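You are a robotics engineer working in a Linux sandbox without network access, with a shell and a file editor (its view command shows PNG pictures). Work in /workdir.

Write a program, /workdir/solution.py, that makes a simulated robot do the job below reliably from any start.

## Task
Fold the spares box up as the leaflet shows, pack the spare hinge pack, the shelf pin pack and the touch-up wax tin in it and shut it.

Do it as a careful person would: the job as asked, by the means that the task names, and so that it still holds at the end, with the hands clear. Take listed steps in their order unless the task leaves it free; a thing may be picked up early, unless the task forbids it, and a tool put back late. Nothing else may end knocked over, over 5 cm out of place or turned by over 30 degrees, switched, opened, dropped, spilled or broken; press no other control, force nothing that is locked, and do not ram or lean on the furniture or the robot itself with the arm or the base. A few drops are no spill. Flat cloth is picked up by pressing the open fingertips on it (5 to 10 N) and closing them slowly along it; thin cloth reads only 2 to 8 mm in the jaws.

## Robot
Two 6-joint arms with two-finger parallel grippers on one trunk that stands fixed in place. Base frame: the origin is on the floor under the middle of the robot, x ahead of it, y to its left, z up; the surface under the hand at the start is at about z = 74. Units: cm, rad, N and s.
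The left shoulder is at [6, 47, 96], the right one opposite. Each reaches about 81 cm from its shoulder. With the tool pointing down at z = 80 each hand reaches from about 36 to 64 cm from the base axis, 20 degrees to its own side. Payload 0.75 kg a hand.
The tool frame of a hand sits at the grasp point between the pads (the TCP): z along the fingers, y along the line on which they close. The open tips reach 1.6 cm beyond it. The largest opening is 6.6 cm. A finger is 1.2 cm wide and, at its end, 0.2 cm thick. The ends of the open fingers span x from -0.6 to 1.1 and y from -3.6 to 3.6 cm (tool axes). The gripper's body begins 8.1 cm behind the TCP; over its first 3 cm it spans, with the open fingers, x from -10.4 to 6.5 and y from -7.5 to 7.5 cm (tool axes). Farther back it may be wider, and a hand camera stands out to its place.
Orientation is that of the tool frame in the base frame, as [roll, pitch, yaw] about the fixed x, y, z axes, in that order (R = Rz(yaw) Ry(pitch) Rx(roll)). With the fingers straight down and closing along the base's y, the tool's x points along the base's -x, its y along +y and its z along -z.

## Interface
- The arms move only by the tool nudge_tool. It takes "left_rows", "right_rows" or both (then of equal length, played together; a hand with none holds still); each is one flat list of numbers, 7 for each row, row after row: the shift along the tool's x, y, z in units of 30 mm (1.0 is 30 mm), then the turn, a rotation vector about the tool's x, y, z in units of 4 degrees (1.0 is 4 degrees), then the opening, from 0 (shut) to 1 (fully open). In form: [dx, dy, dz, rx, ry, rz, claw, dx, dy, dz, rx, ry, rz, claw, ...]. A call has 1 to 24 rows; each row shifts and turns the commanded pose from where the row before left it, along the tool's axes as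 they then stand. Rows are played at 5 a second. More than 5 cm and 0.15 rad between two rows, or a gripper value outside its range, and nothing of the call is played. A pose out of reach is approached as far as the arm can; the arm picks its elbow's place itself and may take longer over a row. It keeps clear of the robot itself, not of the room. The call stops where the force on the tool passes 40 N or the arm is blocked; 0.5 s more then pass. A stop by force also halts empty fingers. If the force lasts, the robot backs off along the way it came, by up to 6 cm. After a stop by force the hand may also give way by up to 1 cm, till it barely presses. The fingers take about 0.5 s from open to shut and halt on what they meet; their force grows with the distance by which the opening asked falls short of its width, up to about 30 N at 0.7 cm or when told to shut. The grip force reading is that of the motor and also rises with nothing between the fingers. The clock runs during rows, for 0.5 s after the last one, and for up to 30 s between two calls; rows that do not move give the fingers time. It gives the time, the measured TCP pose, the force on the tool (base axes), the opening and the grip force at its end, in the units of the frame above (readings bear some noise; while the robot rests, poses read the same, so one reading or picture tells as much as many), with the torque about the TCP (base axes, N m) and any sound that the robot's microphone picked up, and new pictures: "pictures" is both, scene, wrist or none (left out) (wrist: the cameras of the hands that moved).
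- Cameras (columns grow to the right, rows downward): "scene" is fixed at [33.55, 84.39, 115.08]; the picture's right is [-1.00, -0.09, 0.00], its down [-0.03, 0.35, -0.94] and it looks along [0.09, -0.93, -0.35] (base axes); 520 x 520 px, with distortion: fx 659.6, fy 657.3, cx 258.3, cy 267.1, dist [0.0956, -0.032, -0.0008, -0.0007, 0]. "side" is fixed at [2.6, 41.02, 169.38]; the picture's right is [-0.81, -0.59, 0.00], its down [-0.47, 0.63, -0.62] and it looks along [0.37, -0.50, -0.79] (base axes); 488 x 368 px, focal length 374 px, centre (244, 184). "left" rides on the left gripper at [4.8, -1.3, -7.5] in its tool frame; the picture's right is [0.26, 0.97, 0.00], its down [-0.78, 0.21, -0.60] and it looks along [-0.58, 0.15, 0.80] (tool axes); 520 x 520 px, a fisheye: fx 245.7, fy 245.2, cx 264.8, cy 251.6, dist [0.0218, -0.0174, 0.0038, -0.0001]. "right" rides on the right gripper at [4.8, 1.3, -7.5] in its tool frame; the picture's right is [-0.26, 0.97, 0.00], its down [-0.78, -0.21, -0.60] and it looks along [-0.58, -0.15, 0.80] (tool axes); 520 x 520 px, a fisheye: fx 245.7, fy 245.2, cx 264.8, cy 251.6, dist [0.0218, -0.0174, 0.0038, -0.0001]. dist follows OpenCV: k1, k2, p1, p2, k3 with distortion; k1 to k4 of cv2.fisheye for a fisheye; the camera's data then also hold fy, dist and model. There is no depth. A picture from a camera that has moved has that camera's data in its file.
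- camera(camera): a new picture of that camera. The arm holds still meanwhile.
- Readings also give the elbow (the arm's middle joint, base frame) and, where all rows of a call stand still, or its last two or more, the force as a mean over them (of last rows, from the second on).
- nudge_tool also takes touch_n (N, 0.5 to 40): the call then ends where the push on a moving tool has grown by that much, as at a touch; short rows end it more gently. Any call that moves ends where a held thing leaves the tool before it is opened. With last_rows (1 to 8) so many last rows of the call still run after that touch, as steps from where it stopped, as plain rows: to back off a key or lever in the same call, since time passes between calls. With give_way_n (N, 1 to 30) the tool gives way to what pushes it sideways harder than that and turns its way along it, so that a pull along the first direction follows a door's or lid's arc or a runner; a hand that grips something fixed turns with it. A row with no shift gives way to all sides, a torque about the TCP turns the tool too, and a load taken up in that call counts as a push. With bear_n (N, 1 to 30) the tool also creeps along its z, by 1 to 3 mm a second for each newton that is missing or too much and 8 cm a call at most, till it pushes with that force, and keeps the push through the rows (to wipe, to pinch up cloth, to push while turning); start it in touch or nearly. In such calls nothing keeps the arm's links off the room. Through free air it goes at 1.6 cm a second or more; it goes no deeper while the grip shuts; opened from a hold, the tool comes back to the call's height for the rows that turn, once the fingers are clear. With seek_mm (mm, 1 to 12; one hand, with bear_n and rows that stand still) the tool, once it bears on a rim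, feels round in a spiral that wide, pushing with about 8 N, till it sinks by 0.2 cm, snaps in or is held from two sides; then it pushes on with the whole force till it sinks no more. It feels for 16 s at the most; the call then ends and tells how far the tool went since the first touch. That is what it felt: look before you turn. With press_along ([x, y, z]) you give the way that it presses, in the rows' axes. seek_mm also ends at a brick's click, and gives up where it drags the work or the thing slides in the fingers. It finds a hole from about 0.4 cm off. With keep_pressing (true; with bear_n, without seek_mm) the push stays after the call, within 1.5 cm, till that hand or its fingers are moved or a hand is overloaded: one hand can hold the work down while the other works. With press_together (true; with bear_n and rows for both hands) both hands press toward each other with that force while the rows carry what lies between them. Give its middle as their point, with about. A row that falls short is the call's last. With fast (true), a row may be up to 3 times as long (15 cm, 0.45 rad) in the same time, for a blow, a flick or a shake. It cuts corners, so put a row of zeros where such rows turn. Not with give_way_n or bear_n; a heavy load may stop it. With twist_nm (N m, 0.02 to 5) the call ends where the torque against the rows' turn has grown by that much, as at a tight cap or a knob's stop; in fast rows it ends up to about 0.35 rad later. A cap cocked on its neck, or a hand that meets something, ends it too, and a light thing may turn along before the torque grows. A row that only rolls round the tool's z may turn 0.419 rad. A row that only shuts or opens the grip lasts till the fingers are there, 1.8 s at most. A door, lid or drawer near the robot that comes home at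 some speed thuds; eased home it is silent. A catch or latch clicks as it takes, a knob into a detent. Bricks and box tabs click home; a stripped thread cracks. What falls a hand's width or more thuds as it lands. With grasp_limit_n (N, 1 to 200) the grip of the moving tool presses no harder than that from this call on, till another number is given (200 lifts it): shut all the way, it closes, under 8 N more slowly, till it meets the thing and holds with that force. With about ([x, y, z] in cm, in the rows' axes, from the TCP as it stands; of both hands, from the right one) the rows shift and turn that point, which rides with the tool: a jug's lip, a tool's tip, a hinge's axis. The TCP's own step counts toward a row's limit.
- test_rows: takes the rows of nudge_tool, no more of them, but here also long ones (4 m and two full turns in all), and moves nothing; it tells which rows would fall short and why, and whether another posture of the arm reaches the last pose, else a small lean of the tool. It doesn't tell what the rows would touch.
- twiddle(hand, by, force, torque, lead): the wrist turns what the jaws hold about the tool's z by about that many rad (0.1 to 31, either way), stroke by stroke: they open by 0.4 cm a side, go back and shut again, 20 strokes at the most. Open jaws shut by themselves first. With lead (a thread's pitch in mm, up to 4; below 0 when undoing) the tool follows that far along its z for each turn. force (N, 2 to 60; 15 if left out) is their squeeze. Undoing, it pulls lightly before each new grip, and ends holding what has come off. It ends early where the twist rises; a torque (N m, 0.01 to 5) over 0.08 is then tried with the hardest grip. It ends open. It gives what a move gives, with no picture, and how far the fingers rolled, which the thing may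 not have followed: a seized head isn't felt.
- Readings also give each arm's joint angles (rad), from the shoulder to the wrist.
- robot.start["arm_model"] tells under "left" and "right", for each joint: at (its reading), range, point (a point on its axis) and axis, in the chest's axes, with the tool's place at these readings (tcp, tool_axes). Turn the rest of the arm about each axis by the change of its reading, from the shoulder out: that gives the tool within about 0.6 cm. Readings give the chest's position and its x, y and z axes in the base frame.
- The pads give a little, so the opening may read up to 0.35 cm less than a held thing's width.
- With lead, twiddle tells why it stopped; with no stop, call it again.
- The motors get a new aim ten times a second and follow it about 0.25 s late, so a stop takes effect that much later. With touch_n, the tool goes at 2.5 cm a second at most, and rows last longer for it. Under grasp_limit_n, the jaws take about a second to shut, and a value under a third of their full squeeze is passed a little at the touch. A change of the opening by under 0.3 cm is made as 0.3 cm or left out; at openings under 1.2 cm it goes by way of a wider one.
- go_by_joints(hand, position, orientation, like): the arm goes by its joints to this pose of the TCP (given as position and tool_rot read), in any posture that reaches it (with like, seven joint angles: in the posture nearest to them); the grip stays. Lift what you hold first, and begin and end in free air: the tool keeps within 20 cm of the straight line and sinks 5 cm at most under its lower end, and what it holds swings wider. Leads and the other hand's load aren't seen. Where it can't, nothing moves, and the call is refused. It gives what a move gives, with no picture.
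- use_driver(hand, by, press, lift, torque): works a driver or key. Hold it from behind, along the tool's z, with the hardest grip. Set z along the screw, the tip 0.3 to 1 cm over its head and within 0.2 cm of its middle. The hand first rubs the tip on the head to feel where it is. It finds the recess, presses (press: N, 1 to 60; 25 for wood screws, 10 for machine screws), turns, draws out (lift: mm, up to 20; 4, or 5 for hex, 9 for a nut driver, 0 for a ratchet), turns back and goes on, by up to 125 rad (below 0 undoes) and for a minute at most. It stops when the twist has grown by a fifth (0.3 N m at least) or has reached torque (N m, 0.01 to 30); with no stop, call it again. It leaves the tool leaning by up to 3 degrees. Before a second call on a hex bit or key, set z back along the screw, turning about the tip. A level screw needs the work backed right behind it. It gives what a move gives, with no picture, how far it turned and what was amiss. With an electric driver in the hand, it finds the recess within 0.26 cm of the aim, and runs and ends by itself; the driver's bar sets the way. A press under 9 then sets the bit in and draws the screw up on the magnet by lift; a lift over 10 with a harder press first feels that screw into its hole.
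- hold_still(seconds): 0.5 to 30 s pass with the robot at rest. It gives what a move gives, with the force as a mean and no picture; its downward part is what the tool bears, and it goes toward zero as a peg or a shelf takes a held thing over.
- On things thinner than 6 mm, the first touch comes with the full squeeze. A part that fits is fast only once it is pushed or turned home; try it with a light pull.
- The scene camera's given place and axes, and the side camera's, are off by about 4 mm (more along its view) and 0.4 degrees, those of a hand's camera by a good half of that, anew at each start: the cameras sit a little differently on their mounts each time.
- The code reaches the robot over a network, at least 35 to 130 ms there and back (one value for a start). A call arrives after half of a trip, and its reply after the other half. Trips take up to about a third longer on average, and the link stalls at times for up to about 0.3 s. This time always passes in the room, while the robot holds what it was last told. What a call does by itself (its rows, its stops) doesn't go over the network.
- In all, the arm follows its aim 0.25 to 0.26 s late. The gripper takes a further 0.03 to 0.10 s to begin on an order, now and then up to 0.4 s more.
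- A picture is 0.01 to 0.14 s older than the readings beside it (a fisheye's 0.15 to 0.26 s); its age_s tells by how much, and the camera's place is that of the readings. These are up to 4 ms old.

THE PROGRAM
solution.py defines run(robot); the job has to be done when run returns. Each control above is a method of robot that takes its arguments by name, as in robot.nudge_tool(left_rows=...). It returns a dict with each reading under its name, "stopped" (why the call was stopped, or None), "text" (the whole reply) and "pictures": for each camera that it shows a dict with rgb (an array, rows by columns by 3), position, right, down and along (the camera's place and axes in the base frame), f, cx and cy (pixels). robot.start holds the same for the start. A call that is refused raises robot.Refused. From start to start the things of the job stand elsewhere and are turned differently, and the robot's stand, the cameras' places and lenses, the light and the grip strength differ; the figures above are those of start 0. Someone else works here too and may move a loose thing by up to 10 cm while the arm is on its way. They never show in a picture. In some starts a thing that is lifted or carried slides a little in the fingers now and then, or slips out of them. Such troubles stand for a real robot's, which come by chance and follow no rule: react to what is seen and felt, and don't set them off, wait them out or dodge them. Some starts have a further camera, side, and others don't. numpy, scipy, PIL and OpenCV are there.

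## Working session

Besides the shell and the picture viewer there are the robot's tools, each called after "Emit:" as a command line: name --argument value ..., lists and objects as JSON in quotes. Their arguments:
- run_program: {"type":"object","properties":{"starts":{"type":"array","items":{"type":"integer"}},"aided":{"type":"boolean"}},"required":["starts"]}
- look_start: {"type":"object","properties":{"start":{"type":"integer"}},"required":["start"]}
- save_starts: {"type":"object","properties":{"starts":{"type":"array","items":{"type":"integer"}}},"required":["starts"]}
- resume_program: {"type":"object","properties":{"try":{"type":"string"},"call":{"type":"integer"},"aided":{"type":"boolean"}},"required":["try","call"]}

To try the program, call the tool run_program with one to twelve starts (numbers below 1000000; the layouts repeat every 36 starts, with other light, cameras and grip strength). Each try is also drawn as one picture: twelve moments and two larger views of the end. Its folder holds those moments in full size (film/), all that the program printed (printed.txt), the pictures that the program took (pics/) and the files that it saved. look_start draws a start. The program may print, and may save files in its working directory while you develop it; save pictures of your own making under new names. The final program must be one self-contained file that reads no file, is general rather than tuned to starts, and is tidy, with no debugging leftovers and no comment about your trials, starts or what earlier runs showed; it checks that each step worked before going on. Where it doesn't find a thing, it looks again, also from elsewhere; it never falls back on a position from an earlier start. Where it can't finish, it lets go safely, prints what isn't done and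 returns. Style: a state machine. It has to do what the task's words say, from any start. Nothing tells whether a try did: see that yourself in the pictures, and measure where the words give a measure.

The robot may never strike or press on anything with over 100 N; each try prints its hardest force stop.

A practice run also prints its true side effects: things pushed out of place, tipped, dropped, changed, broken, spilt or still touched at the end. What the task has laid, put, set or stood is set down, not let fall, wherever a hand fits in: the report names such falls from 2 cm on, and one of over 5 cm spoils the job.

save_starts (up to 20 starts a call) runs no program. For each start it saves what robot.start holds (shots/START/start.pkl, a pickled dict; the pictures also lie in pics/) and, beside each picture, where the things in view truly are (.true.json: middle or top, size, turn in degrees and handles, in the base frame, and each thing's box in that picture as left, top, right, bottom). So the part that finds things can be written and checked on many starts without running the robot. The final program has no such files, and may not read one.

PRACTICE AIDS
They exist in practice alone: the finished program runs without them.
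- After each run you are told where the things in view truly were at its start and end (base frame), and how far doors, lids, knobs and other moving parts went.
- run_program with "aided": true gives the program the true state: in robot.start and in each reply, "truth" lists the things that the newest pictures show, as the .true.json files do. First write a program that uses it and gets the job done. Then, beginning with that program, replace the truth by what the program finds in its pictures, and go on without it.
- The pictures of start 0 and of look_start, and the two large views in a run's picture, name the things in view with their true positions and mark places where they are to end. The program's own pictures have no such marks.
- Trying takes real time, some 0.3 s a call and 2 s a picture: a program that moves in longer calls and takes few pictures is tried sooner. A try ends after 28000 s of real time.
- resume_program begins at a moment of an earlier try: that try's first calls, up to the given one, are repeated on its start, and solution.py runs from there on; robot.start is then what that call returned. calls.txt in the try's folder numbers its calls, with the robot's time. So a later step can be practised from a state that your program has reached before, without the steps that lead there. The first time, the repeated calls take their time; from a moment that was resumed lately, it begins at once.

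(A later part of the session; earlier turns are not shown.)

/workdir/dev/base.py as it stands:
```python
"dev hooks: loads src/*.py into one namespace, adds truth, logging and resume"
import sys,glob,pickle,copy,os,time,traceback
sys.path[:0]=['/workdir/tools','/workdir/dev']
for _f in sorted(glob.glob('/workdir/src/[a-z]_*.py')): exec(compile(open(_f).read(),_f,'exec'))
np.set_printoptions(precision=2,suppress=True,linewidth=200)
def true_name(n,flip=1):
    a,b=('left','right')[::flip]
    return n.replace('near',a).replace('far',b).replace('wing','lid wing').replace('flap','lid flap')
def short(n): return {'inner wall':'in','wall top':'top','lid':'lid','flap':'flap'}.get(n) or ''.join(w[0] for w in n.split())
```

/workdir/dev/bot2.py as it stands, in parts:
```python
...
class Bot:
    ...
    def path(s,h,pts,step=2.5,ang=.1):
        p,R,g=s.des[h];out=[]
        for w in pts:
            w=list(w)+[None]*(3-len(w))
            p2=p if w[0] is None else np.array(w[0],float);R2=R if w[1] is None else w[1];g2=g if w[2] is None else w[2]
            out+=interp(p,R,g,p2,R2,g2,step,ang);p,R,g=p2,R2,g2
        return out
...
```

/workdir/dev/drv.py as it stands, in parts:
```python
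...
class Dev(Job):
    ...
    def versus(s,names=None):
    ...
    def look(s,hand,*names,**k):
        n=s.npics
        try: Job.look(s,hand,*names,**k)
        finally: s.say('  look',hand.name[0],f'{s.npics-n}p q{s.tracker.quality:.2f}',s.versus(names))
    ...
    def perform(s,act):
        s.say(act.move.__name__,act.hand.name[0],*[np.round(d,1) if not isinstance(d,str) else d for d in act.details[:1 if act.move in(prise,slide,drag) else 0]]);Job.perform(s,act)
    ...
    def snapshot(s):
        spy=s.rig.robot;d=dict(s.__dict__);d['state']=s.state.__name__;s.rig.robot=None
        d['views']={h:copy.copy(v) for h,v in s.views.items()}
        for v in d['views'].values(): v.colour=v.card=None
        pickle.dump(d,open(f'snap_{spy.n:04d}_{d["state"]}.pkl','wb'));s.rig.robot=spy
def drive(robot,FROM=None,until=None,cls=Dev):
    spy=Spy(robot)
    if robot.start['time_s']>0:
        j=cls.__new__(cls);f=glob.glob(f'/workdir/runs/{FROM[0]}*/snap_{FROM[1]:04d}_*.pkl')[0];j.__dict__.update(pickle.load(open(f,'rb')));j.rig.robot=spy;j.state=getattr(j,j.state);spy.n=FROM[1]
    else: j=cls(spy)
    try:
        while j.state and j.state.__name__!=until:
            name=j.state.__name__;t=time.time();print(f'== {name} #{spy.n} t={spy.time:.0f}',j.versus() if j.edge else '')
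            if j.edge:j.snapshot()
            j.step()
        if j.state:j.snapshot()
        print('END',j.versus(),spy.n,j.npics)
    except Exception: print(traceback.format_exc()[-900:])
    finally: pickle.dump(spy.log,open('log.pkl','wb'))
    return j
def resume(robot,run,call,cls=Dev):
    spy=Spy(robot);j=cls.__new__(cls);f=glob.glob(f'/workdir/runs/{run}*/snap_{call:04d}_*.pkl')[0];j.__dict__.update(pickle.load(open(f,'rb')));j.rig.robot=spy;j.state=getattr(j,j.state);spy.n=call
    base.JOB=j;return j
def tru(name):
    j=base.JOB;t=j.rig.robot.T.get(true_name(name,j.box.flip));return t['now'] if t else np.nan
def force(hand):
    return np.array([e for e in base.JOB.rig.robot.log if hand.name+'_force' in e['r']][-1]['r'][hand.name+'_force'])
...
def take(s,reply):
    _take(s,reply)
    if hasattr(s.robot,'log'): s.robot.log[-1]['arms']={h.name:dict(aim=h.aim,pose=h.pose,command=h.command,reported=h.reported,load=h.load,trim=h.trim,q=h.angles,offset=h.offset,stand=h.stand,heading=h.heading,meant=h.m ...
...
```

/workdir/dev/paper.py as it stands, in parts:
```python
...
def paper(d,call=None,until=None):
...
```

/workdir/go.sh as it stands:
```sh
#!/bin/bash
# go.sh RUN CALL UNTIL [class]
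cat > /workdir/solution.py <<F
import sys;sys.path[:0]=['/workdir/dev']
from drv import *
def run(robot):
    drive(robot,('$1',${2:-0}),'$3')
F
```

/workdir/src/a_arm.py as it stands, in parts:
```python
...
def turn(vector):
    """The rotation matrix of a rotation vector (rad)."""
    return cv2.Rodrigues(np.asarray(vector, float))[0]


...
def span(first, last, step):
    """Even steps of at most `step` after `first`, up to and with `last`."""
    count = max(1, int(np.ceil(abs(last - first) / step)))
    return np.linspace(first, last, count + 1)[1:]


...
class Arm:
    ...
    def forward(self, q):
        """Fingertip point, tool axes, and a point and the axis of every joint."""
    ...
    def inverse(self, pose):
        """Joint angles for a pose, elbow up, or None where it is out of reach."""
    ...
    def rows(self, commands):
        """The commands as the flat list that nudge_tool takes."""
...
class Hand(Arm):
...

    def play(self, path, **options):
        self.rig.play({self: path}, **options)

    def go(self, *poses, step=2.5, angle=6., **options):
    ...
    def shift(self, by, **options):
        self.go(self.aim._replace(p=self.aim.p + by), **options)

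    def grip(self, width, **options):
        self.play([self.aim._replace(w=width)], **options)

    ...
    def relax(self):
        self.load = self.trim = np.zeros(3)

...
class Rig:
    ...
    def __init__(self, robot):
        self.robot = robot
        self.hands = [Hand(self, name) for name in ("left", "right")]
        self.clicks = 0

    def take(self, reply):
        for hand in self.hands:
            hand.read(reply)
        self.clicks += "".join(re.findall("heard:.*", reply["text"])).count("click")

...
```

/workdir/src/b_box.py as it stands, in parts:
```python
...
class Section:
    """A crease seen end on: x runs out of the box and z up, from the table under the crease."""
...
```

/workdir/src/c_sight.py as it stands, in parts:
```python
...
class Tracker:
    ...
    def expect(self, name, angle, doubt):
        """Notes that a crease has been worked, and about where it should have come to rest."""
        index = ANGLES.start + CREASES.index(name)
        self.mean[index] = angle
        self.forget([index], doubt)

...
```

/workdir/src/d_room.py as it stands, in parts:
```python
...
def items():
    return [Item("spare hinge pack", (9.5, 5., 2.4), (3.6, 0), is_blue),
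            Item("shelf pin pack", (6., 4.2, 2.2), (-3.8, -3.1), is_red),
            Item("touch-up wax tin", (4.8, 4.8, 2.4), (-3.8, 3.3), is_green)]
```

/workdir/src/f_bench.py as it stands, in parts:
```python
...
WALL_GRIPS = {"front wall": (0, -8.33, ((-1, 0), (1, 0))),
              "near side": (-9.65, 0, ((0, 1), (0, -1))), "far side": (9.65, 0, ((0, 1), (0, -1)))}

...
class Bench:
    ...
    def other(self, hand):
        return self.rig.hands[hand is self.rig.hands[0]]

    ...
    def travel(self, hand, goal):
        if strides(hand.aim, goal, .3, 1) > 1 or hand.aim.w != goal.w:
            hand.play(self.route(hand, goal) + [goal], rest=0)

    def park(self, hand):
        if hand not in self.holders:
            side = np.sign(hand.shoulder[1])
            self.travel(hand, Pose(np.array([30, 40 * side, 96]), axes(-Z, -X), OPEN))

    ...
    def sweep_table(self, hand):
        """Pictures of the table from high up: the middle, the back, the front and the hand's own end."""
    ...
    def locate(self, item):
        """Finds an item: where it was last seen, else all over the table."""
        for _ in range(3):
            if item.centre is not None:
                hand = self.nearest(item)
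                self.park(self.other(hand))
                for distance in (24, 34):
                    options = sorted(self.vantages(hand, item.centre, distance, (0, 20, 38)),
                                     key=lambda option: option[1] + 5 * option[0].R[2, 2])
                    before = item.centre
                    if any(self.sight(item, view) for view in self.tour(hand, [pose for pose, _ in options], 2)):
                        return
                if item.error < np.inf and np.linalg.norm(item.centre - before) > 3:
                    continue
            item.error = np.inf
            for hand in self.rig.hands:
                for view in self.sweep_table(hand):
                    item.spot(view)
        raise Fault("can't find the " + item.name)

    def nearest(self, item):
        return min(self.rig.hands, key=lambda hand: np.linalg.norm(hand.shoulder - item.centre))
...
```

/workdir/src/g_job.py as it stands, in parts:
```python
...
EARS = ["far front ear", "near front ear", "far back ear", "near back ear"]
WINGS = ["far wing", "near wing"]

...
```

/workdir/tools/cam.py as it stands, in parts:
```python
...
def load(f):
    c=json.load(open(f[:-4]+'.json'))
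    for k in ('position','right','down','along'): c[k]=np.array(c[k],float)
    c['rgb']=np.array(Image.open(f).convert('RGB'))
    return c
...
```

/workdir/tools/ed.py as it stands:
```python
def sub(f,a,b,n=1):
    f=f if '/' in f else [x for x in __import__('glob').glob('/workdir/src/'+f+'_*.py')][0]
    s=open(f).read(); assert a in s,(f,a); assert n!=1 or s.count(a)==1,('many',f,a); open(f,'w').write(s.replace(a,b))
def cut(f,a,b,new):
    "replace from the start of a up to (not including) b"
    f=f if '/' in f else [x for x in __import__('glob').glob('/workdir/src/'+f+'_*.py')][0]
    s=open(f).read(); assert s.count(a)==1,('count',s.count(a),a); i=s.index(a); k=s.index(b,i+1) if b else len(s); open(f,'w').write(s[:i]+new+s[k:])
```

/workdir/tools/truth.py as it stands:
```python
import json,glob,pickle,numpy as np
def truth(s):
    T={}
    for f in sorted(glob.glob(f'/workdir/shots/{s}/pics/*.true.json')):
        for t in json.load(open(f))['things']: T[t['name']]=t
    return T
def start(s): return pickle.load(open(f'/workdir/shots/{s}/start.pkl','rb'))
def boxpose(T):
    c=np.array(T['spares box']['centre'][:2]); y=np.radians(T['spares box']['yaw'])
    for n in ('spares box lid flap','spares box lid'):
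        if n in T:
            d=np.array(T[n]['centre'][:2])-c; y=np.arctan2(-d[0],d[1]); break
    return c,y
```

```bash
cd /workdir; python3 - <<'E'
import sys;sys.path[:0]=['/workdir/dev']
from drv import *
L=pickle.load(open('/workdir/runs/058_start35/log.pkl','rb'))
print(L[5]['r']['text'][:900]); print(L[5]['r'].keys())
L=pickle.load(open('/workdir/runs/056_start35/log.pkl','rb')) if os.path.exists('/workdir/runs/056_start35/log.pkl') else []
E
cat tools/ident.py | head -50; grep -n "command" old/src5/a_arm.py | head -20
```

```text
time_s: 189.3
left_position: [29.14, 40.44, 97.98]
left_tool_rot: [3.126, -0.023, -3.082]
left_force: [-0.2, -0.5, -0.1]
left_mean force: [0.37, -0.31, -0.17]
left_torque: [0.02, -0.03, -0.07]
left_grip_width: 6.59
left_grip_force: 0.2
left_joint angles: [0.283, -0.333, 0.0, 2.187, -0.007, 1.316, 0.342]
left_elbow: [2.0, 48.19, 126.32]
right_position: [46.83, -12.91, 83.65]
right_tool_rot: [-3.124, -0.056, -1.665]
right_force: [1.6, 1.6, -6.9]
right_mean force: [1.07, 1.18, -6.85]
right_torque: [0.14, -0.31, 0.03]
right_grip_width: 0.0
right_grip_force: 18.9
right_joint angles: [0.716, 0.778, 0.0, 1.117, -0.054, 1.274, -0.747]
right_elbow: [25.1, -30.41, 113.21]
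right joints allow a turn about the tool's z of: [3.665, -2.269]
chest position: [0.01, 0.01, 95.99]
chest axes: [[1.0, 0.0, 0.0], [0.0, 1.0, 0.0], [0.0, 0.0, 1.0]]
dict_keys(['stopped', 'text', 'time_s', 'left_position', 'left_tool_rot', 'left_force', 'left_mean force', 'left_torque', 'left_grip_width', 'left_grip_force', 'left_joint angles', 'left_elbow', 'right_position', 'right_tool_rot', 'right_force', 'right_mean force', 'right_torque', 'right_grip_width', 'right_grip_force', 'right_joint angles', 'right_elbow', "right joints allow a turn about the tool's z of", 'chest position', 'chest axes'])
import sys,pickle; sys.path.insert(0,'/workdir/dev')
from bot import *
L=pickle.load(open(sys.argv[1]+'/log.pkl','rb'))
m=pickle.load(open('/workdir/shots/0/start.pkl','rb'))['arm_model']
np.set_printoptions(precision=1,suppress=True,linewidth=220,formatter={'float':lambda x:'%5.1f'%x})
for h in H:
    K=Kin(m[h]);prev=None
    for i,e in enumerate(L):
        r=e['r'];q=np.array(r[h+'_joint angles'])[J];qc,err=K.ik(*e['cmd'][h][:2],q)
        p,R,Jm,P=K.fk(q,True);Jm[:3]/=100
        tau=Jm.T@np.r_[r[h+'_force'],r[h+'_torque']]
        if prev is not None and (abs(qc-prev).max()>.01 or e['kind']=='hold' and (i>35)==(h=='left')):
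            print(h[0],i+1,e['kind'][0],'dq',np.degrees(qc-prev).round(),'err mrad',1000*(q-qc),'tau',tau*10,'r %.0f fk %.2f'%(np.hypot(*(p-P[1])[:2]),np.linalg.norm(p-r[h+'_position'])))
        prev=qc
88:    """Kinematics of one arm, and the commands that make up for its sag and friction."""
112:        self.command = self.reported
178:    def commands(self, path):
179:        """For each pose of the path, the command that brings the hand there."""
192:    def rows(self, commands):
193:        """The commands as the flat list that nudge_tool takes."""
194:        numbers, last = [], self.command
195:        for pose in commands:
251:        commands = {arm: arm.commands(path) for arm, path in paths.items()}
255:            rows = {arm.name + "_rows": arm.rows(commands[arm][first:end]) for arm in paths}
258:                arm.command, arm.aim = commands[arm][end - 1], paths[arm][end - 1]
264:                    arm.command = arm.reported._replace(w=arm.aim.w)
```

```bash
cd /workdir; cat > /tmp/id2.py <<'E'
import sys;sys.path[:0]=['/workdir/dev']
from drv import *
import base
from truth import start
L=pickle.load(open('/workdir/runs/058_start35/log.pkl','rb'))
S=pickle.load(open(glob.glob('/workdir/runs/054_start35/snap*')[0],'rb'))
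st=start(35)
for n in('left','right'):print(st[n+'_position'],st[n+'_tool_rot'],st[n+'_joint angles'],st[n+'_force'])
for h in S['rig'].hands:
    a=copy.copy(h);a.offset=np.zeros(6);a.stand=np.zeros(3);n=h.name;rows=[];last=None
    for e in L:
        if 'arms' not in e:continue
        d=e['arms'][n]
        if last is not None and np.allclose(last,d['command'].p):continue
        last=d['command'].p;r=e['r']
        tip,R,pts,hin=a.forward(d['q']);tcp=tip-TIP*R[:,2]
        F=np.array(r.get(n+'_mean force',r[n+'_force']));tau=(np.cross(tcp-pts,F)*hin).sum(1)/100+hin@r[n+'_torque']
        rows.append((d,tau))
    p0=np.array(st[n+'_position'])
    def res(x):
        out=[]
        for d,tau in rows:
            Rw=turn(x[:3]);c=d['command'];qc=a.inverse(Pose(p0+x[3:6]+Rw@(c.p-p0),Rw@c.R,0))
            out.append((d['q']-qc-x[12]*a.sag(d['q'],0*Z)-x[6:12]*tau)*1000)
        return np.ravel(out)
    f=least_squares(res,[0]*6+list(SOFTNESS)+[1],x_scale=[.01]*3+[.5]*3+[.002]*6+[.3],loss='soft_l1',f_scale=2)
    print(n,len(rows),'rot',f.x[:3]*1000,'shift',f.x[3:6],'soft',f.x[6:12]*1000,'sagscale %.2f'%f.x[12],'rms',f.fun.reshape(-1,6).std(0))
    free=[(d['heading'],tau) for d,tau in rows if d['pose'].p[2]>75.2]
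    H=np.array([x[0] for x in free]);T=np.array([x[1] for x in free]);print('  friction Nm',(H*T).sum(0)/(H*H).sum(0),'res',(T-H*(H*T).sum(0)/(H*H).sum(0)).std(0))
E
python3 /tmp/id2.py
```

```text
[34.93, 3.92, 98.33] [3.126, -0.009, 3.137] [0.979, 0.623, 0.0, 0.902, 0.0, 1.635, 0.974] [-0.3, 0.9, -0.9]
[34.99, -27.43, 107.09] [-3.133, -0.01, -3.14] [0.595, -0.023, 0.0, 1.562, 0.0, 1.616, 0.592] [0.2, 0.4, 0.0]
left 70 rot [-18.9  -14.04   0.56] shift [ 0.14 -0.13  1.01] soft [-0.22  3.57  2.74  4.3  -0.46 10.33] sagscale 0.72 rms [ 2.05 11.11  6.53  3.26  5.08  4.4 ]
  friction Nm [ 0.03 -0.68 -2.78  0.01  1.13 -0.  ] res [0.62 1.67 1.6  0.16 1.97 0.05]
right 71 rot [  6.39 -11.75   3.06] shift [0.02 0.   0.3 ] soft [1.08 3.18 2.7  9.73 0.33 4.16] sagscale 0.49 rms [ 2.38 10.52  5.42  2.91  5.55  4.06]
  friction Nm [-0.16 -0.67 -2.54 -0.01  0.78  0.01] res [0.3  1.47 1.46 0.1  1.78 0.05]
```

```bash
cd /workdir
PYTHONPATH=tools python3 - <<'E'
from ed import *
sub('a','''    def play(self, path, **options):
        self.rig.play({self: path}, **options)
''','''    def anchor(self):
        """Sends the hand to where it is, after which its commanded pose is known exactly."""
        pose, reading = self.reported, self.rig.reading
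        self.rig.take(self.rig.robot.go_by_joints(
            hand=self.name, position=reading[self.name + "_position"],
            orientation=reading[self.name + "_tool_rot"], like=reading[self.name + "_joint angles"]))
        self.command, self.aim = pose, self.pose._replace(w=self.aim.w)

    def play(self, path, **options):
        self.rig.play({self: path}, **options)
''')
sub('a','''        self.robot = robot
        self.hands =''','''        self.robot, self.reading = robot, robot.start
        self.hands =''')
sub('a','''    def take(self, reply):
''','''    def take(self, reply):
        self.reading = reply
''')
sub('g','''        for hand in self.rig.hands:
            for view in self.sweep_table(hand):
                views.append(view)
''','''        for hand in self.rig.hands:
            hand.anchor()
        for hand in self.rig.hands:
            for view in self.sweep_table(hand):
                views.append(view)
''')
sub('dev/drv.py',"s.rig.robot=None\n","s.rig.robot=None;s.rig.reading={k:v for k,v in s.rig.reading.items() if k not in('pictures','truth')}\n")
E
cat > solution.py <<'E'
import sys;sys.path[:0]=['/workdir/dev']
from drv import *
def run(robot):
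  j=drive(robot,until='sides');j.quiet=True
  try:
    for end,u,v,lean in((-1,10,-4,0),(-1,0,-17,0),(-1,-8,-4,0),(-1,0,14,25),(1,-10,23,0),(1,10,22,0),(1,0,31,0),(1,0,0,30)):
        h=j.hand(end);j.park(j.other(h));at=lambda z:j.box.hand(u,v,z+.6*sin(lean),(0,-end if lean else end),lean)
        j.travel(h,at(6))
        for d in (X,-X,Y,-Y,Z,-Z):
            h.shift(d*1.5,step=.5,rest=2)
        h.go(at(1.5),rest=0);h.go(at(1),step=.3,rest=2)
        print(h.name,u,v,'free',h.pose.p-h.aim.p,force(h),end=' ')
        h.go(at(CARD),step=.3,rest=0)
        for F in(0,15,30,45,30,15,0):
            try:h.load=-F*Z;h.play([h.aim]*3,rest=2)
            except Fault as e:print(str(e)[:40]);break
            print('%.0f'%force(h)[2],end=' ')
        print();h.relax();h.go(at(6))
  finally:pickle.dump(j.rig.robot.log,open('log.pkl','wb'))
E
```

```text
(no output)
```

Emit:
run_program --starts '[35]' --aided true

```text
start 35: the program crashed; ended at 196 s after 90 calls; force stops 0; side effects: none; picture: runs/059_start35/film.png
truly, at the start (base frame, cm): spares box middle [37.0, -6.8, 74.1], turned -10.0 degrees; spare hinge pack middle [43.9, -41.1, 75.2], turned -14.0 degrees; spares box inside top [37.1, -6.7, 74.3], turned -10.0 degrees; shelf pin pack middle [34.0, -39.6, 75.1], turned -86.0 degrees; touch-up wax tin middle [58.3, 32.4, 75.2], turned 144.0 degrees; spares box back wall middle [39.1, 4.3, 74.1], turned to -0.0 degrees (shut 90.0, open 0.0); spares box left back ear middle [27.0, 6.5, 74.1], turned to 0.0 degrees (shut 90.0, open 0.0); spares box left side middle [24.9, -4.6, 74.1], turned to 0.0 degrees (shut 90.0, open 0.0); spares box lid middle [41.0, 14.9, 74.1], turned to 0.0 degrees (shut 90.0, open 0.0); spares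 box left lid wing middle [30.0, 17.3, 74.1], turned to 0.0 degrees (shut 90.0, open 0.0); spares box right back ear middle [51.2, 2.0, 74.1], turned to 0.0 degrees (shut 90.0, open 0.0); spares box right side middle [49.1, -9.0, 74.1], turned to 0.0 degrees (shut 90.0, open 0.0); spares box right lid wing middle [52.2, 13.2, 74.1], turned to 0.0 degrees (shut 90.0, open 0.0); spares box front wall middle [35.0, -18.0, 74.1], turned to -0.0 degrees (shut 90.0, open 0.0); spares box left front ear middle [22.9, -15.7, 74.1], turned to -0.0 degrees (shut 90.0, open 0.0); spares box inner wall middle [33.9, -23.8, 74.1], turned to -0.0 degrees (shut 90.0, open 0.0)
truly, at the end (base frame, cm): spares box middle [37.1, -6.8, 74.2], turned -10.0 degrees; spare hinge pack middle [43.9, -41.1, 75.2], turned -14.0 degrees; spares box inside top [37.1, -6.6, 74.3], turned -10.0 degrees; shelf pin pack middle [34.0, -39.6, 75.1], turned -86.0 degrees; touch-up wax tin middle [58.3, 32.4, 75.2], turned 144.0 degrees; spares box right side middle [49.2, -9.0, 74.2], turned to 0.0 degrees (shut 90.0, open 0.0); spares box right front ear middle [47.2, -20.1, 74.2], turned to 0.0 degrees (shut 90.0, open 0.0); spares box front wall middle [35.1, -18.0, 74.1], turned to -0.0 degrees (shut 90.0, open 0.0); spares box wall top middle [34.5, -20.9, 74.2], turned to 0.6 degrees (shut 90.0, open 0.0); spares box right back ear middle [51.2, 2.0, 74.2], turned to -0.0 degrees (shut 90.0, open 0.0); spares box inner wall middle [34.0, -23.8, 74.2], turned to 0.0 degrees (shut 90.0, open 0.0); spares box back wall middle [39.2, 4.3, 74.2], turned to -0.0 degrees (shut 90.0, open 0.0); spares box left side middle [25.0, -4.6, 74.2], turned to 0.0 degrees (shut 90.0, open 0.0); spares box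 left front ear middle [23.0, -15.6, 74.2], turned to 0.0 degrees (shut 90.0, open 0.0); box leaflet middle [71.2, -10.4, 87.3], turned -90.0 degrees; spares box right lid wing middle [52.3, 13.2, 74.2], turned to 0.1 degrees (shut 90.0, open 0.0)
truly, parts that move: spares box back wall turns from 90 (shut) to 0 (open) degrees: -0 at the start, -0 to -0 on the way, -0 at the end; spares box left back ear turns from 90 (shut) to 0 (open) degrees: 0 at the start, 0 to 0 on the way, -0 at the end; spares box left side turns from 90 (shut) to 0 (open) degrees: 0 at the start, 0 to 0 on the way, 0 at the end; spares box lid turns from 90 (shut) to 0 (open) degrees: 0 at the start, 0 to 0 on the way, 0 at the end; spares box left lid wing turns from 90 (shut) to 0 (open) degrees: 0 at the start, 0 to 0.1 on the way, 0.1 at the end; spares box right back ear turns from 90 (shut) to 0 (open) degrees: 0 at the start, 0 to 0 on the way, -0 at the end; spares box right side turns from 90 (shut) to 0 (open) degrees: 0 at the start, 0 to 0 on the way, 0 at the end; spares box right lid wing turns from 90 (shut) to 0 (open) degrees: 0 at the start, 0 to 0.1 on the way, 0.1 at the end
== survey #0 t=0 
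END  @38.0,-6.8,-10 e0.9,-0.0,-0 81 19
Traceback (most recent call last):
  File "solution.py", line 12, in run
    print(h.name,u,v,'free',h.pose.p-h.aim.p,force(h),end=' ')
                                             ~~~~~^^^
  File "/workdir/dev/drv.py", line 69, in force
    return np.array([e for e in base.JOB.rig.robot.log if hand.name+'_force' in e['r']][-1]['r'][hand.name+'_force'])
                                ^^^^^^^^
AttributeError: module 'base' has no attribute 'JOB'. Did you mean: 'Job'?
```

```bash
cd /workdir; sed -i 's/    else: j=cls(spy)/    else: j=cls(spy)\n    base.JOB=j/' dev/drv.py; sed -i "s/j=drive(robot,until='sides')/j=resume(robot,'059_start35',81)/" solution.py; ls runs/059_start35
```

```text
calls.txt
film
film.png
log.pkl
pics
printed.txt
snap_0081_sides.pkl
solution.py
```

Emit:
resume_program --try "059_start35" --call 81 --aided true

```text
start 35: the program ran to its end; ended at 435 s after 145 calls; force stops 1, the hardest at 43 N; side effects: none; picture: runs/060_start35/film.png
truly, at the start (base frame, cm): spares box middle [37.0, -6.8, 74.1], turned -10.0 degrees; spare hinge pack middle [43.9, -41.1, 75.2], turned -14.0 degrees; spares box inside top [37.1, -6.7, 74.3], turned -10.0 degrees; shelf pin pack middle [34.0, -39.6, 75.1], turned -86.0 degrees; touch-up wax tin middle [58.3, 32.4, 75.2], turned 144.0 degrees; spares box back wall middle [39.1, 4.3, 74.1], turned to -0.0 degrees (shut 90.0, open 0.0); spares box left back ear middle [27.0, 6.5, 74.1], turned to 0.0 degrees (shut 90.0, open 0.0); spares box left side middle [24.9, -4.6, 74.1], turned to 0.0 degrees (shut 90.0, open 0.0); spares box lid middle [41.0, 14.9, 74.1], turned to 0.0 degrees (shut 90.0, open 0.0); spares box left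 lid wing middle [30.0, 17.3, 74.1], turned to 0.0 degrees (shut 90.0, open 0.0); spares box right back ear middle [51.2, 2.0, 74.1], turned to 0.0 degrees (shut 90.0, open 0.0); spares box right side middle [49.1, -9.0, 74.1], turned to 0.0 degrees (shut 90.0, open 0.0); spares box right lid wing middle [52.2, 13.2, 74.1], turned to 0.0 degrees (shut 90.0, open 0.0); spares box front wall middle [35.0, -18.0, 74.1], turned to -0.0 degrees (shut 90.0, open 0.0); spares box left front ear middle [22.9, -15.7, 74.1], turned to -0.0 degrees (shut 90.0, open 0.0); spares box inner wall middle [33.9, -23.8, 74.1], turned to -0.0 degrees (shut 90.0, open 0.0)
truly, at the end (base frame, cm): spares box middle [37.3, -6.9, 74.1], turned -11.0 degrees; spare hinge pack middle [43.9, -41.1, 75.2], turned -14.0 degrees; spares box inside top [37.3, -6.8, 74.3], turned -11.0 degrees; shelf pin pack middle [34.0, -39.6, 75.1], turned -86.0 degrees; touch-up wax tin middle [58.3, 32.4, 75.2], turned 144.0 degrees; spares box back wall middle [39.4, 4.2, 74.2], turned to 0.0 degrees (shut 90.0, open 0.0); spares box right side middle [49.4, -9.2, 74.2], turned to 0.0 degrees (shut 90.0, open 0.0); spares box front wall middle [35.2, -18.1, 74.2], turned to 0.0 degrees (shut 90.0, open 0.0); spares box left side middle [25.2, -4.7, 74.2], turned to 0.0 degrees (shut 90.0, open 0.0); spares box wall top middle [34.6, -21.0, 74.2], turned to -0.1 degrees (shut 90.0, open 0.0); spares box right back ear middle [51.4, 1.8, 74.2], turned to 0.0 degrees (shut 90.0, open 0.0); spares box right front ear middle [47.3, -20.3, 74.2], turned to 0.0 degrees (shut 90.0, open 0.0); spares box left back ear middle [27.3, 6.4, 74.2], turned to 0.0 degrees (shut 90.0, open 0.0); spares box inner wall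 middle [34.1, -23.9, 74.2], turned to 0.2 degrees (shut 90.0, open 0.0); spares box left front ear middle [23.1, -15.7, 74.2], turned to 0.0 degrees (shut 90.0, open 0.0); spares box lid middle [41.4, 14.8, 74.2], turned to -0.0 degrees (shut 90.0, open 0.0)
truly, parts that move: spares box back wall turns from 90 (shut) to 0 (open) degrees: -0 at the start, -0.1 to -0 on the way, 0 at the end; spares box left back ear turns from 90 (shut) to 0 (open) degrees: 0 at the start, 0 to 0 on the way, 0 at the end; spares box left side turns from 90 (shut) to 0 (open) degrees: 0 at the start, 0 to 0 on the way, 0 at the end; spares box lid turns from 90 (shut) to 0 (open) degrees: 0 at the start, 0 to 0.5 on the way, -0 at the end; spares box left lid wing turns from 90 (shut) to 0 (open) degrees: 0 at the start, 0 to 0.1 on the way, 0.1 at the end; spares box right back ear turns from 90 (shut) to 0 (open) degrees: 0 at the start, 0 to 0 on the way, 0 at the end; spares box right side turns from 90 (shut) to 0 (open) degrees: 0 at the start, 0 to 0.1 on the way, 0 at the end; spares box right lid wing turns from 90 (shut) to 0 (open) degrees: 0 at the start, 0 to 0.2 on the way, 0.1 at the end
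right 10 -4 free [ 0.07 -0.17 -0.14] [-0.6 -0.1  3. ] 6 18 24 33 24 16 9 
right 0 -17 free [-0.03  0.03 -0.19] [0.8 2.2 4.9] 13 21 30 stopped in row 5 (right hand): the force

right -8 -4 free [0.08 0.06 0.32] [-1.6 -2.3  4.4] 3 11 18 30 18 9 0 
right 0 14 free [ 0.11 -0.22  0.35] [ -9.  -11.7   4.3] 5 6 14 23 16 10 1 
left -10 23 free [-0.27  0.19 -0.43] [-1.8  1.   4.1] 12 21 31 38 28 23 14 
left 10 22 free [-0.4  -0.17 -0.33] [-4.1  2.7  4.3] 8 19 26 34 25 19 8 
left 0 31 free [-0.34  0.07 -0.35] [-3.6  3.1  3.9] 12 23 30 40 -5 -6 -6 
left 0 0 free [ 1.58 -1.05  3.65] [-9.8 12.7  3.1] 3 4 3 7 1 -4 -7
```

```bash
cd /workdir; cat > /tmp/id3.py <<'E'
import sys;sys.path[:0]=['/workdir/dev']
from drv import *
L=pickle.load(open('/workdir/runs/060_start35/log.pkl','rb'))
S=pickle.load(open(glob.glob('/workdir/runs/059_start35/snap*')[0],'rb'))
arms={h.name:h for h in S['rig'].hands}
for i,e in enumerate(L):
    t=e['r'].get('text','');x=[l for l in t.split('\n') if not re.match(r'(time_s|left|right|chest)',l)]
    if x and e['kind']!='camera':print(i,x)
last={}
for i,e in enumerate(L):
    for n,d in e.get('arms',{}).items():
        a=copy.copy(arms[n]);a.offset=np.zeros(6);a.stand=np.zeros(3);qc=a.inverse(d['command']);r=e['r']
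        if n in last and np.allclose(last[n],qc):continue
        last[n]=qc
        tip,R,pts,hin=a.forward(d['q']);tcp=tip-TIP*R[:,2]
        F=np.array(r.get(n+'_mean force',r[n+'_force']));tau=(np.cross(tcp-pts,F)*hin).sum(1)/100+hin@r[n+'_torque']
        if (n=='right' and i<19) or (n=='left' and 72<i<92):
            print(i,n[0],'q-qc',np.round((d['q']-qc)*1000)[[1,2,4]],'sag',np.round(a.sag(d['q'],d['load'])*1000)[[1,2]],'h',np.round(d['heading'],1)[[1,2,4]],'tau',tau[[1,2,4]].round(1),'err',d['pose'].p-d['aim'].p,int(d['load'][2]))
E
python3 /tmp/id3.py
```

```text
31 ['stops so far: 1, the hardest at 43 N', 'stopped in row 5 (right hand): the force on the tool passed its limit at 43 N (the readings are from after the stop); the commanded pose is now the measured one']
32 ['stops so far: 1, the hardest at 43 N']
33 ['stops so far: 1, the hardest at 43 N']
34 ['stops so far: 1, the hardest at 43 N']
35 ['stops so far: 1, the hardest at 43 N']
36 ['stops so far: 1, the hardest at 43 N']
37 ['stops so far: 1, the hardest at 43 N']
38 ['stops so far: 1, the hardest at 43 N']
39 ['stops so far: 1, the hardest at 43 N']
40 ['stops so far: 1, the hardest at 43 N']
41 ['stops so far: 1, the hardest at 43 N']
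42 ['stops so far: 1, the hardest at 43 N']
43 ['stops so far: 1, the hardest at 43 N']
44 ['stops so far: 1, the hardest at 43 N']
45 ['stops so far: 1, the hardest at 43 N']
46 ['stops so far: 1, the hardest at 43 N']
47 ['stops so far: 1, the hardest at 43 N']
48 ['stops so far: 1, the hardest at 43 N']
49 ['stops so far: 1, the hardest at 43 N']
50 ['stops so far: 1, the hardest at 43 N']
51 ['stops so far: 1, the hardest at 43 N']
52 ['stops so far: 1, the hardest at 43 N']
53 ['stops so far: 1, the hardest at 43 N']
54 ['stops so far: 1, the hardest at 43 N']
55 ['stops so far: 1, the hardest at 43 N']
56 ['stops so far: 1, the hardest at 43 N']
57 ['stops so far: 1, the hardest at 43 N']
58 ['stops so far: 1, the hardest at 43 N']
59 ['stops so far: 1, the hardest at 43 N']
60 ['stops so far: 1, the hardest at 43 N']
61 ['stops so far: 1, the hardest at 43 N']
62 ['stops so far: 1, the hardest at 43 N']
63 ['stops so far: 1, the hardest at 43 N']
64 ['stops so far: 1, the hardest at 43 N']
65 ['stops so far: 1, the hardest at 43 N']
66 ['stops so far: 1, the hardest at 43 N']
67 ['stops so far: 1, the hardest at 43 N']
68 ['stops so far: 1, the hardest at 43 N']
69 ['stops so far: 1, the hardest at 43 N']
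70 ['stops so far: 1, the hardest at 43 N']
71 ['stops so far: 1, the hardest at 43 N']
72 ['stops so far: 1, the hardest at 43 N']
73 ['stops so far: 1, the hardest at 43 N']
74 ['stops so far: 1, the hardest at 43 N']
75 ['stops so far: 1, the hardest at 43 N']
76 ['stops so far: 1, the hardest at 43 N']
77 ['stops so far: 1, the hardest at 43 N']
78 ['stops so far: 1, the hardest at 43 N']
79 ['stops so far: 1, the hardest at 43 N']
80 ['stops so far: 1, the hardest at 43 N']
81 ['stops so far: 1, the hardest at 43 N']
82 ['stops so far: 1, the hardest at 43 N']
83 ['stops so far: 1, the hardest at 43 N']
84 ['stops so far: 1, the hardest at 43 N']
85 ['stops so far: 1, the hardest at 43 N']
86 ['stops so far: 1, the hardest at 43 N']
87 ['stops so far: 1, the hardest at 43 N']
88 ['stops so far: 1, the hardest at 43 N']
89 ['stops so far: 1, the hardest at 43 N']
90 ['stops so far: 1, the hardest at 43 N']
91 ['stops so far: 1, the hardest at 43 N']
92 ['stops so far: 1, the hardest at 43 N']
93 ['stops so far: 1, the hardest at 43 N']
94 ['stops so far: 1, the hardest at 43 N']
95 ['stops so far: 1, the hardest at 43 N']
96 ['stops so far: 1, the hardest at 43 N']
97 ['stops so far: 1, the hardest at 43 N']
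98 ['stops so far: 1, the hardest at 43 N']
99 ['stops so far: 1, the hardest at 43 N']
100 ['stops so far: 1, the hardest at 43 N']
101 ['stops so far: 1, the hardest at 43 N']
102 ['stops so far: 1, the hardest at 43 N']
103 ['stops so far: 1, the hardest at 43 N']
104 ['stops so far: 1, the hardest at 43 N']
105 ['stops so far: 1, the hardest at 43 N']
106 ['stops so far: 1, the hardest at 43 N']
107 ['stops so far: 1, the hardest at 43 N']
108 ['stops so far: 1, the hardest at 43 N']
109 ['stops so far: 1, the hardest at 43 N']
110 ['stops so far: 1, the hardest at 43 N']
111 ['stops so far: 1, the hardest at 43 N']
112 ['stops so far: 1, the hardest at 43 N']
113 ['stops so far: 1, the hardest at 43 N']
114 ['stops so far: 1, the hardest at 43 N']
115 ['stops so far: 1, the hardest at 43 N']
116 ['stops so far: 1, the hardest at 43 N']
117 ['stops so far: 1, the hardest at 43 N']
118 ['stops so far: 1, the hardest at 43 N']
119 ['stops so far: 1, the hardest at 43 N']
120 ['stops so far: 1, the hardest at 43 N']
121 ['stops so far: 1, the hardest at 43 N']
122 ['stops so far: 1, the hardest at 43 N']
123 ['stops so far: 1, the hardest at 43 N']
124 ['stops so far: 1, the hardest at 43 N']
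125 ['stops so far: 1, the hardest at 43 N']
126 ['stops so far: 1, the hardest at 43 N']
127 ['stops so far: 1, the hardest at 43 N']
128 ['stops so far: 1, the hardest at 43 N']
129 ['stops so far: 1, the hardest at 43 N']
130 ['stops so far: 1, the hardest at 43 N']
131 ['stops so far: 1, the hardest at 43 N']
132 ['stops so far: 1, the hardest at 43 N']
133 ['stops so far: 1, the hardest at 43 N']
134 ['stops so far: 1, the hardest at 43 N']
135 ['stops so far: 1, the hardest at 43 N']
136 ['stops so far: 1, the hardest at 43 N']
137 ['stops so far: 1, the hardest at 43 N']
138 ['stops so far: 1, the hardest at 43 N']
139 ['stops so far: 1, the hardest at 43 N']
140 ['stops so far: 1, the hardest at 43 N']
141 ['stops so far: 1, the hardest at 43 N']
142 ['stops so far: 1, the hardest at 43 N']
143 ['stops so far: 1, the hardest at 43 N']
144 ['stops so far: 1, the hardest at 43 N']
0 r q-qc [ 3. 19. -6.] sag [18. 10.] h [ 1. -1.  1.] tau [1.2 4.1 2.7] err [0.04 0.06 0.05] 0
1 r q-qc [ 5. 20. -9.] sag [18. 11.] h [ 1. -1.  1.] tau [1.6 4.3 3. ] err [ 0.05  0.05 -0.08] 0
2 r q-qc [38. -1.  7.] sag [18. 10.] h [-1.  1. -1.] tau [-0.5 -4.7 -3.7] err [-0.08  0.   -0.22] 0
3 r q-qc [  2.  24. -11.] sag [18. 11.] h [ 1. -1.  1.] tau [1.6 4.4 2.9] err [ 0.08 -0.03 -0.04] 0
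4 r q-qc [36.  4. -2.] sag [18. 10.] h [-1.  1. -1.] tau [-0.4 -4.6 -3.5] err [-0.01  0.01 -0.25] 0
5 r q-qc [38. 14. -1.] sag [18. 11.] h [-1. -1.  1.] tau [ 3.1  1.1 -0.7] err [ 0.01  0.02 -0.2 ] 0
6 r q-qc [7. 6. 0.] sag [18. 10.] h [ 1.  1. -1.] tau [-1.2  0.   0.7] err [-0.07 -0.06 -0.25] 0
7 r q-qc [ 8. -0.  5.] sag [18. 10.] h [ 1.  1. -1.] tau [-1.7 -0.7  0.3] err [ 0.07 -0.13 -0.15] 0
8 r q-qc [7. 1. 5.] sag [18. 10.] h [ 1.  1. -1.] tau [-1.8 -0.8  0.2] err [ 0.07 -0.17 -0.14] 0
9 r q-qc [5. 1. 7.] sag [18. 10.] h [ 1.  1. -1.] tau [-2.5 -1.   0.4] err [ 0.07 -0.17 -0.01] 0
11 r q-qc [-11.  -9.   4.] sag [ 2. -2.] h [ 1.  1. -1.] tau [-9.5 -5.5 -0.4] err [ 0.07 -0.17 -0.06] -15
12 r q-qc [-30. -20.   2.] sag [-14. -13.] h [ 1.  1. -1.] tau [-13.4  -7.   -0.4] err [ 0.11 -0.14  0.02] -30
13 r q-qc [-48. -30.   0.] sag [-30. -25.] h [ 1.  1. -1.] tau [-19.3 -11.5  -1.3] err [ 0.14 -0.16  0.08] -45
14 r q-qc [-30. -20.   2.] sag [-14. -13.] h [ 1.  1. -1.] tau [-11.7  -3.8   1.5] err [ 0.08 -0.11  0.02] -30
15 r q-qc [-13.  -9.   4.] sag [ 2. -2.] h [ 1.  1. -1.] tau [-7.4 -1.8  1.4] err [ 0.08 -0.12  0.05] -15
16 r q-qc [ 7. -3.  9.] sag [18. 10.] h [ 1.  1. -1.] tau [-2.1  1.9  2.3] err [ 0.09 -0.1  -0.01] 0
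17 r q-qc [36. 17. -4.] sag [18. 10.] h [-1. -1.  1.] tau [ 2.7  0.8 -0.8] err [ 0.1  -0.1  -0.17] 0
18 r q-qc [28. -3.  2.] sag [12.  8.] h [-1.  1. -1.] tau [ 0.4 -3.1 -1.9] err [0.07 0.14 0.01] 0
73 l q-qc [ 5. 14. -5.] sag [13.  9.] h [ 1. -1.  1.] tau [0.6 3.5 1.8] err [-0.08 -0.14 -0.19] 0
74 l q-qc [33. -5.  7.] sag [13.  8.] h [-1.  1. -1.] tau [ 0.4 -3.5 -2.1] err [-0.1  -0.15 -0.13] 0
75 l q-qc [34. -7.  6.] sag [12.  8.] h [-1.  1. -1.] tau [ 0.2 -3.4 -2. ] err [ 0.03 -0.17 -0.12] 0
76 l q-qc [9. 6. 5.] sag [13.  8.] h [ 1. -1.  1.] tau [0.6 3.3 1.7] err [-0.07 -0.19 -0.18] 0
77 l q-qc [32.  8.  3.] sag [13.  9.] h [-1. -1.  1.] tau [ 2.5  1.4 -0.3] err [ 0.03 -0.2   0.  ] 0
78 l q-qc [ 5. -5.  9.] sag [13.  8.] h [ 1.  1. -1.] tau [-1.8 -1.7 -0.1] err [-0.11 -0.09 -0.13] 0
79 l q-qc [4. 1. 4.] sag [13.  7.] h [ 1.  1. -1.] tau [-1.6 -1.6 -0.3] err [-0.19  0.05 -0.22] 0
80 l q-qc [10.  0.  7.] sag [13.  7.] h [ 1.  1. -1.] tau [-0.8  0.5  0.8] err [-0.27  0.19 -0.43] 0
81 l q-qc [-0. -0. 11.] sag [13.  7.] h [ 1.  1. -1.] tau [-3.7 -1.   0.8] err [-0.19  0.09 -0.03] 0
83 l q-qc [-12.  -8.   9.] sag [ 2. -1.] h [ 1.  1. -1.] tau [-8.1 -4.1  0.3] err [-0.18  0.1  -0.05] -15
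84 l q-qc [-25. -15.   7.] sag [-10.  -9.] h [ 1.  1. -1.] tau [-11.5  -4.7   0.7] err [-0.13  0.18 -0.05] -30
85 l q-qc [-37. -23.   7.] sag [-21. -17.] h [ 1.  1. -1.] tau [-14.   -5.5   0.9] err [-0.13  0.18 -0.05] -45
86 l q-qc [-25. -15.   7.] sag [-10.  -9.] h [ 1.  1. -1.] tau [-10.7  -3.3   1.2] err [-0.19  0.13 -0.05] -30
87 l q-qc [-10. -11.  12.] sag [ 2. -1.] h [ 1.  1. -1.] tau [-6.5 -0.3  2.2] err [-0.16  0.08 -0.07] -15
88 l q-qc [ 2. -2. 12.] sag [13.  7.] h [ 1.  1. -1.] tau [-4.4 -0.7  1.1] err [-0.17  0.08 -0.07] 0
89 l q-qc [33.  6.  3.] sag [13.  8.] h [-1. -1.  1.] tau [ 2.7  1.2 -0.5] err [-0.04 -0.31 -0.02] 0
90 l q-qc [13.  9.  3.] sag [19. 11.] h [ 1. -1.  1.] tau [2.7 5.5 4.1] err [-0.06 -0.14 -0.17] 0
91 l q-qc [14.  3.  4.] sag [19. 11.] h [ 1. -1.  1.] tau [2.7 5.2 4.3] err [-0.04 -0.25 -0.07] 0
```

```bash
cd /workdir; cat > solution.py <<'E'
import sys;sys.path[:0]=['/workdir/dev']
from drv import *
def prise2(box,hand,name,camera,along,press,squeeze,step):
    real=not isinstance(hand,Ghost)
    def show(tag):
        if real:
            p=hand.pose;r=np.degrees(np.arcsin(p.R[:,2]@-cut.out));o=p.p+cut.way(-r)*p.w/2-cut.origin
            print(f'{tag}[{hand.width:.2f} {hand.squeeze:.0f}N a{tru(name):.1f} x{o@cut.out-edge:.2f} z{o[2]:.2f} r{-r:.1f} F{force(hand)[2]:.0f}]',end='')
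    cut, rest = Section(box, name, camera, along), box[name]
    edge = cut.length * cos(rest) + CARD / 2 * sin(rest)
    above = cut.hand(cut.at(1.5, 8), 0, OPEN)
    hand.go(above)
    hand.go(*(cut.hand(cut.at(edge + .7, z), -6, OPEN, 1) for z in (8, 1.2)), step=1.2, rest=0)
    hand.go(cut.hand(cut.at(edge + .7, 0), -6, OPEN, 1), step=.4, rest=0)
    hand.load=-5*Z-3*cut.out
    hand.go(cut.hand(cut.at(edge - .5, 0), -6, OPEN, 1), step=.25, rest=2);show('')
    x=(hand.pose.p-cut.origin)@cut.out if real else 0
    pivot=cut.at(x-OPEN/2,.2)
    hand.load=-press*Z
    hand.play([cut.hand(pivot,-2.4,OPEN,-1)]*5,rest=0);show('')
    hand.play([cut.hand(pivot,a,OPEN-.1,-1)._replace(w=w) for a,w in((-2.4,6.2),(-2.4,6.2),(-2,5.8),(-1.5,5.8),(0,5.4),(2,5.4))],rest=0,grasp_limit_n=squeeze);show('')
    w=hand.width;top=34
    hand.play([cut.hand(pivot,a,w,-1)._replace(w=0) for a in span(2,top,step)],rest=0);show('')
    if hand.width>edge-1:
        hand.play([cut.hand(pivot, angle, w, -1)._replace(w=hand.width - .6) for angle in span(top, 8, 6)], rest=0)
        hand.relax()
        hand.play([hand.aim] * 2 + [hand.aim._replace(w=OPEN)] * 2,rest=0)
    hand.relax();hand.shift(1.5*Z,step=.5,rest=0)
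    hand.go(above, step=1.5, rest=0)
def run(robot):
    j=resume(robot,'059_start35',81);j.quiet=True
    for name,end,cam,along,P in (('far side',-1,(0,-1),4,(28,10,4)),('inner wall',-1,(-1,0),0,(28,10,6.5)),('far wing',1,(0,1),0,(28,10,6.5)),('near wing',1,(0,1),0,(28,10,4)),('flap',1,(-1,0),0,(28,10,4)),('near side',1,(0,1),0,(28,10,4))):
        print(name,P,end=' ')
        try:
            j.perform(Act(prise2,j.hand(end),name,cam,along,*P));j.tracker.expect(name,8,8);j.look(j.hand(end),name);print(j.versus([name]))
        except Fault as e: print(e,[l for l in j.rig.reading['text'].split('\n') if 'reach' in l]);j.hand(end).shift(3*Z);j.hand(end).grip(OPEN);j.hand(end).shift(6*Z)
E
```

```text
(no output)
```

Emit:
resume_program --try "059_start35" --call 81 --aided true

```text
start 35: the program ran to its end; ended at 301 s after 75 calls; force stops 0; side effects: none; picture: runs/061_start35/film.png
truly, at the start (base frame, cm): spares box middle [37.0, -6.8, 74.1], turned -10.0 degrees; spare hinge pack middle [43.9, -41.1, 75.2], turned -14.0 degrees; spares box inside top [37.1, -6.7, 74.3], turned -10.0 degrees; shelf pin pack middle [34.0, -39.6, 75.1], turned -86.0 degrees; touch-up wax tin middle [58.3, 32.4, 75.2], turned 144.0 degrees; spares box back wall middle [39.1, 4.3, 74.1], turned to -0.0 degrees (shut 90.0, open 0.0); spares box left back ear middle [27.0, 6.5, 74.1], turned to 0.0 degrees (shut 90.0, open 0.0); spares box left side middle [24.9, -4.6, 74.1], turned to 0.0 degrees (shut 90.0, open 0.0); spares box lid middle [41.0, 14.9, 74.1], turned to 0.0 degrees (shut 90.0, open 0.0); spares box left lid wing middle [30.0, 17.3, 74.1], turned to 0.0 degrees (shut 90.0, open 0.0); spares box right back ear middle [51.2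, 2.0, 74.1], turned to 0.0 degrees (shut 90.0, open 0.0); spares box right side middle [49.1, -9.0, 74.1], turned to 0.0 degrees (shut 90.0, open 0.0); spares box right lid wing middle [52.2, 13.2, 74.1], turned to 0.0 degrees (shut 90.0, open 0.0); spares box front wall middle [35.0, -18.0, 74.1], turned to -0.0 degrees (shut 90.0, open 0.0); spares box left front ear middle [22.9, -15.7, 74.1], turned to -0.0 degrees (shut 90.0, open 0.0); spares box inner wall middle [33.9, -23.8, 74.1], turned to -0.0 degrees (shut 90.0, open 0.0)
truly, at the end (base frame, cm): spares box middle [37.4, -7.4, 74.2], turned -11.0 degrees; spare hinge pack middle [43.9, -41.1, 75.2], turned -14.0 degrees; spares box inside top [37.5, -7.2, 74.3], turned -11.0 degrees; shelf pin pack middle [34.0, -39.6, 75.1], turned -86.0 degrees; touch-up wax tin middle [58.3, 32.4, 75.2], turned 144.0 degrees; spares box left side middle [25.4, -5.0, 74.2], turned to 0.1 degrees (shut 90.0, open 0.0); spares box left back ear middle [27.6, 6.1, 74.2], turned to 0.2 degrees (shut 90.0, open 0.0); spares box left front ear middle [23.2, -16.0, 74.2], turned to 0.0 degrees (shut 90.0, open 0.0); spares box back wall middle [39.6, 3.8, 74.2], turned to -0.0 degrees (shut 90.0, open 0.0); spares box front wall middle [35.2, -18.5, 74.2], turned to -0.1 degrees (shut 90.0, open 0.0); spares box wall top middle [34.7, -21.4, 74.2], turned to 1.9 degrees (shut 90.0, open 0.0); spares box inner wall middle [34.1, -24.2, 74.6], turned to 8.5 degrees (shut 90.0, open 0.0); spares box left lid wing middle [30.8, 16.9, 74.7], turned to 14.7 degrees (shut 90.0, open 0.0); spares box right side middle [49.5, -9.7, 74.6], turned to 10.7 degrees (shut 90.0, open 0.0); spares box lid middle [41.7, 14.4, 74.1], turned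 to 0.0 degrees (shut 90.0, open 0.0); spares box right back ear middle [51.6, 1.3, 74.6], turned to -0.0 degrees (shut 90.0, open 0.0)
truly, parts that move: spares box back wall turns from 90 (shut) to 0 (open) degrees: -0 at the start, -0.2 to -0 on the way, -0 at the end; spares box left back ear turns from 90 (shut) to 0 (open) degrees: 0 at the start, 0 to 0.2 on the way, 0.2 at the end; spares box left side turns from 90 (shut) to 0 (open) degrees: 0 at the start, 0 to 0.1 on the way, 0.1 at the end; spares box lid turns from 90 (shut) to 0 (open) degrees: 0 at the start, 0 to 0.2 on the way, 0 at the end; spares box left lid wing turns from 90 (shut) to 0 (open) degrees: 0 at the start, 0 to 46.2 on the way, 14.7 at the end; spares box right back ear turns from 90 (shut) to 0 (open) degrees: 0 at the start, 0 to 0 on the way, -0 at the end; spares box right side turns from 90 (shut) to 0 (open) degrees: 0 at the start, 0 to 10.7 on the way, 10.7 at the end; spares box right lid wing turns from 90 (shut) to 0 (open) degrees: 0 at the start, 0 to 0.1 on the way, 0.1 at the end
far side (28, 10, 4) [6.59 0N a0.0 x-0.10 z-0.08 r-5.9 F-1][6.59 0N a0.0 x-0.04 z-0.03 r-2.4 F13][6.48 9N a5.1 x-0.11 z0.48 r1.8 F13][3.21 0N a10.7 x-3.35 z2.19 r33.2 F6]fs=10/11 @38.2,-6.8,-11 e1.1,0.1,0
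inner wall (28, 10, 6.5) [6.62 0N a-0.0 x0.74 z-0.03 r-4.7 F26][6.59 0N a-0.0 x0.71 z-0.02 r-2.2 F29][5.86 9N a2.0 x0.02 z0.46 r1.4 F23][5.64 9N a24.7 x-1.22 z3.52 r33.8 F28]in=8/9 @38.3,-6.4,-10 e1.0,-0.0,-0
far wing (28, 10, 6.5) the box has been moved []
near wing (28, 10, 4) [6.59 0N a0.1 x0.74 z-0.07 r-4.7 F23][6.59 0N a0.1 x0.75 z-0.08 r-2.4 F24][5.78 10N a5.6 x0.03 z0.37 r1.6 F18][5.16 7N a46.2 x-1.26 z3.21 r33.9 F23]nw=13/15 @38.6,-6.6,-11 e1.1,-0.0,-0
flap (28, 10, 4) [6.59 0N a0.2 x0.68 z0.01 r-5.6 F16][6.59 0N a0.2 x0.70 z0.07 r-2.2 F22][5.72 7N a5.4 x0.14 z0.44 r1.8 F23][5.05 6N a45.1 x-1.15 z3.19 r33.9 F24]flap=10/14 @38.6,-7.3,-11 e1.2,0.1,-0
near side (28, 10, 4) the box has been moved []
```

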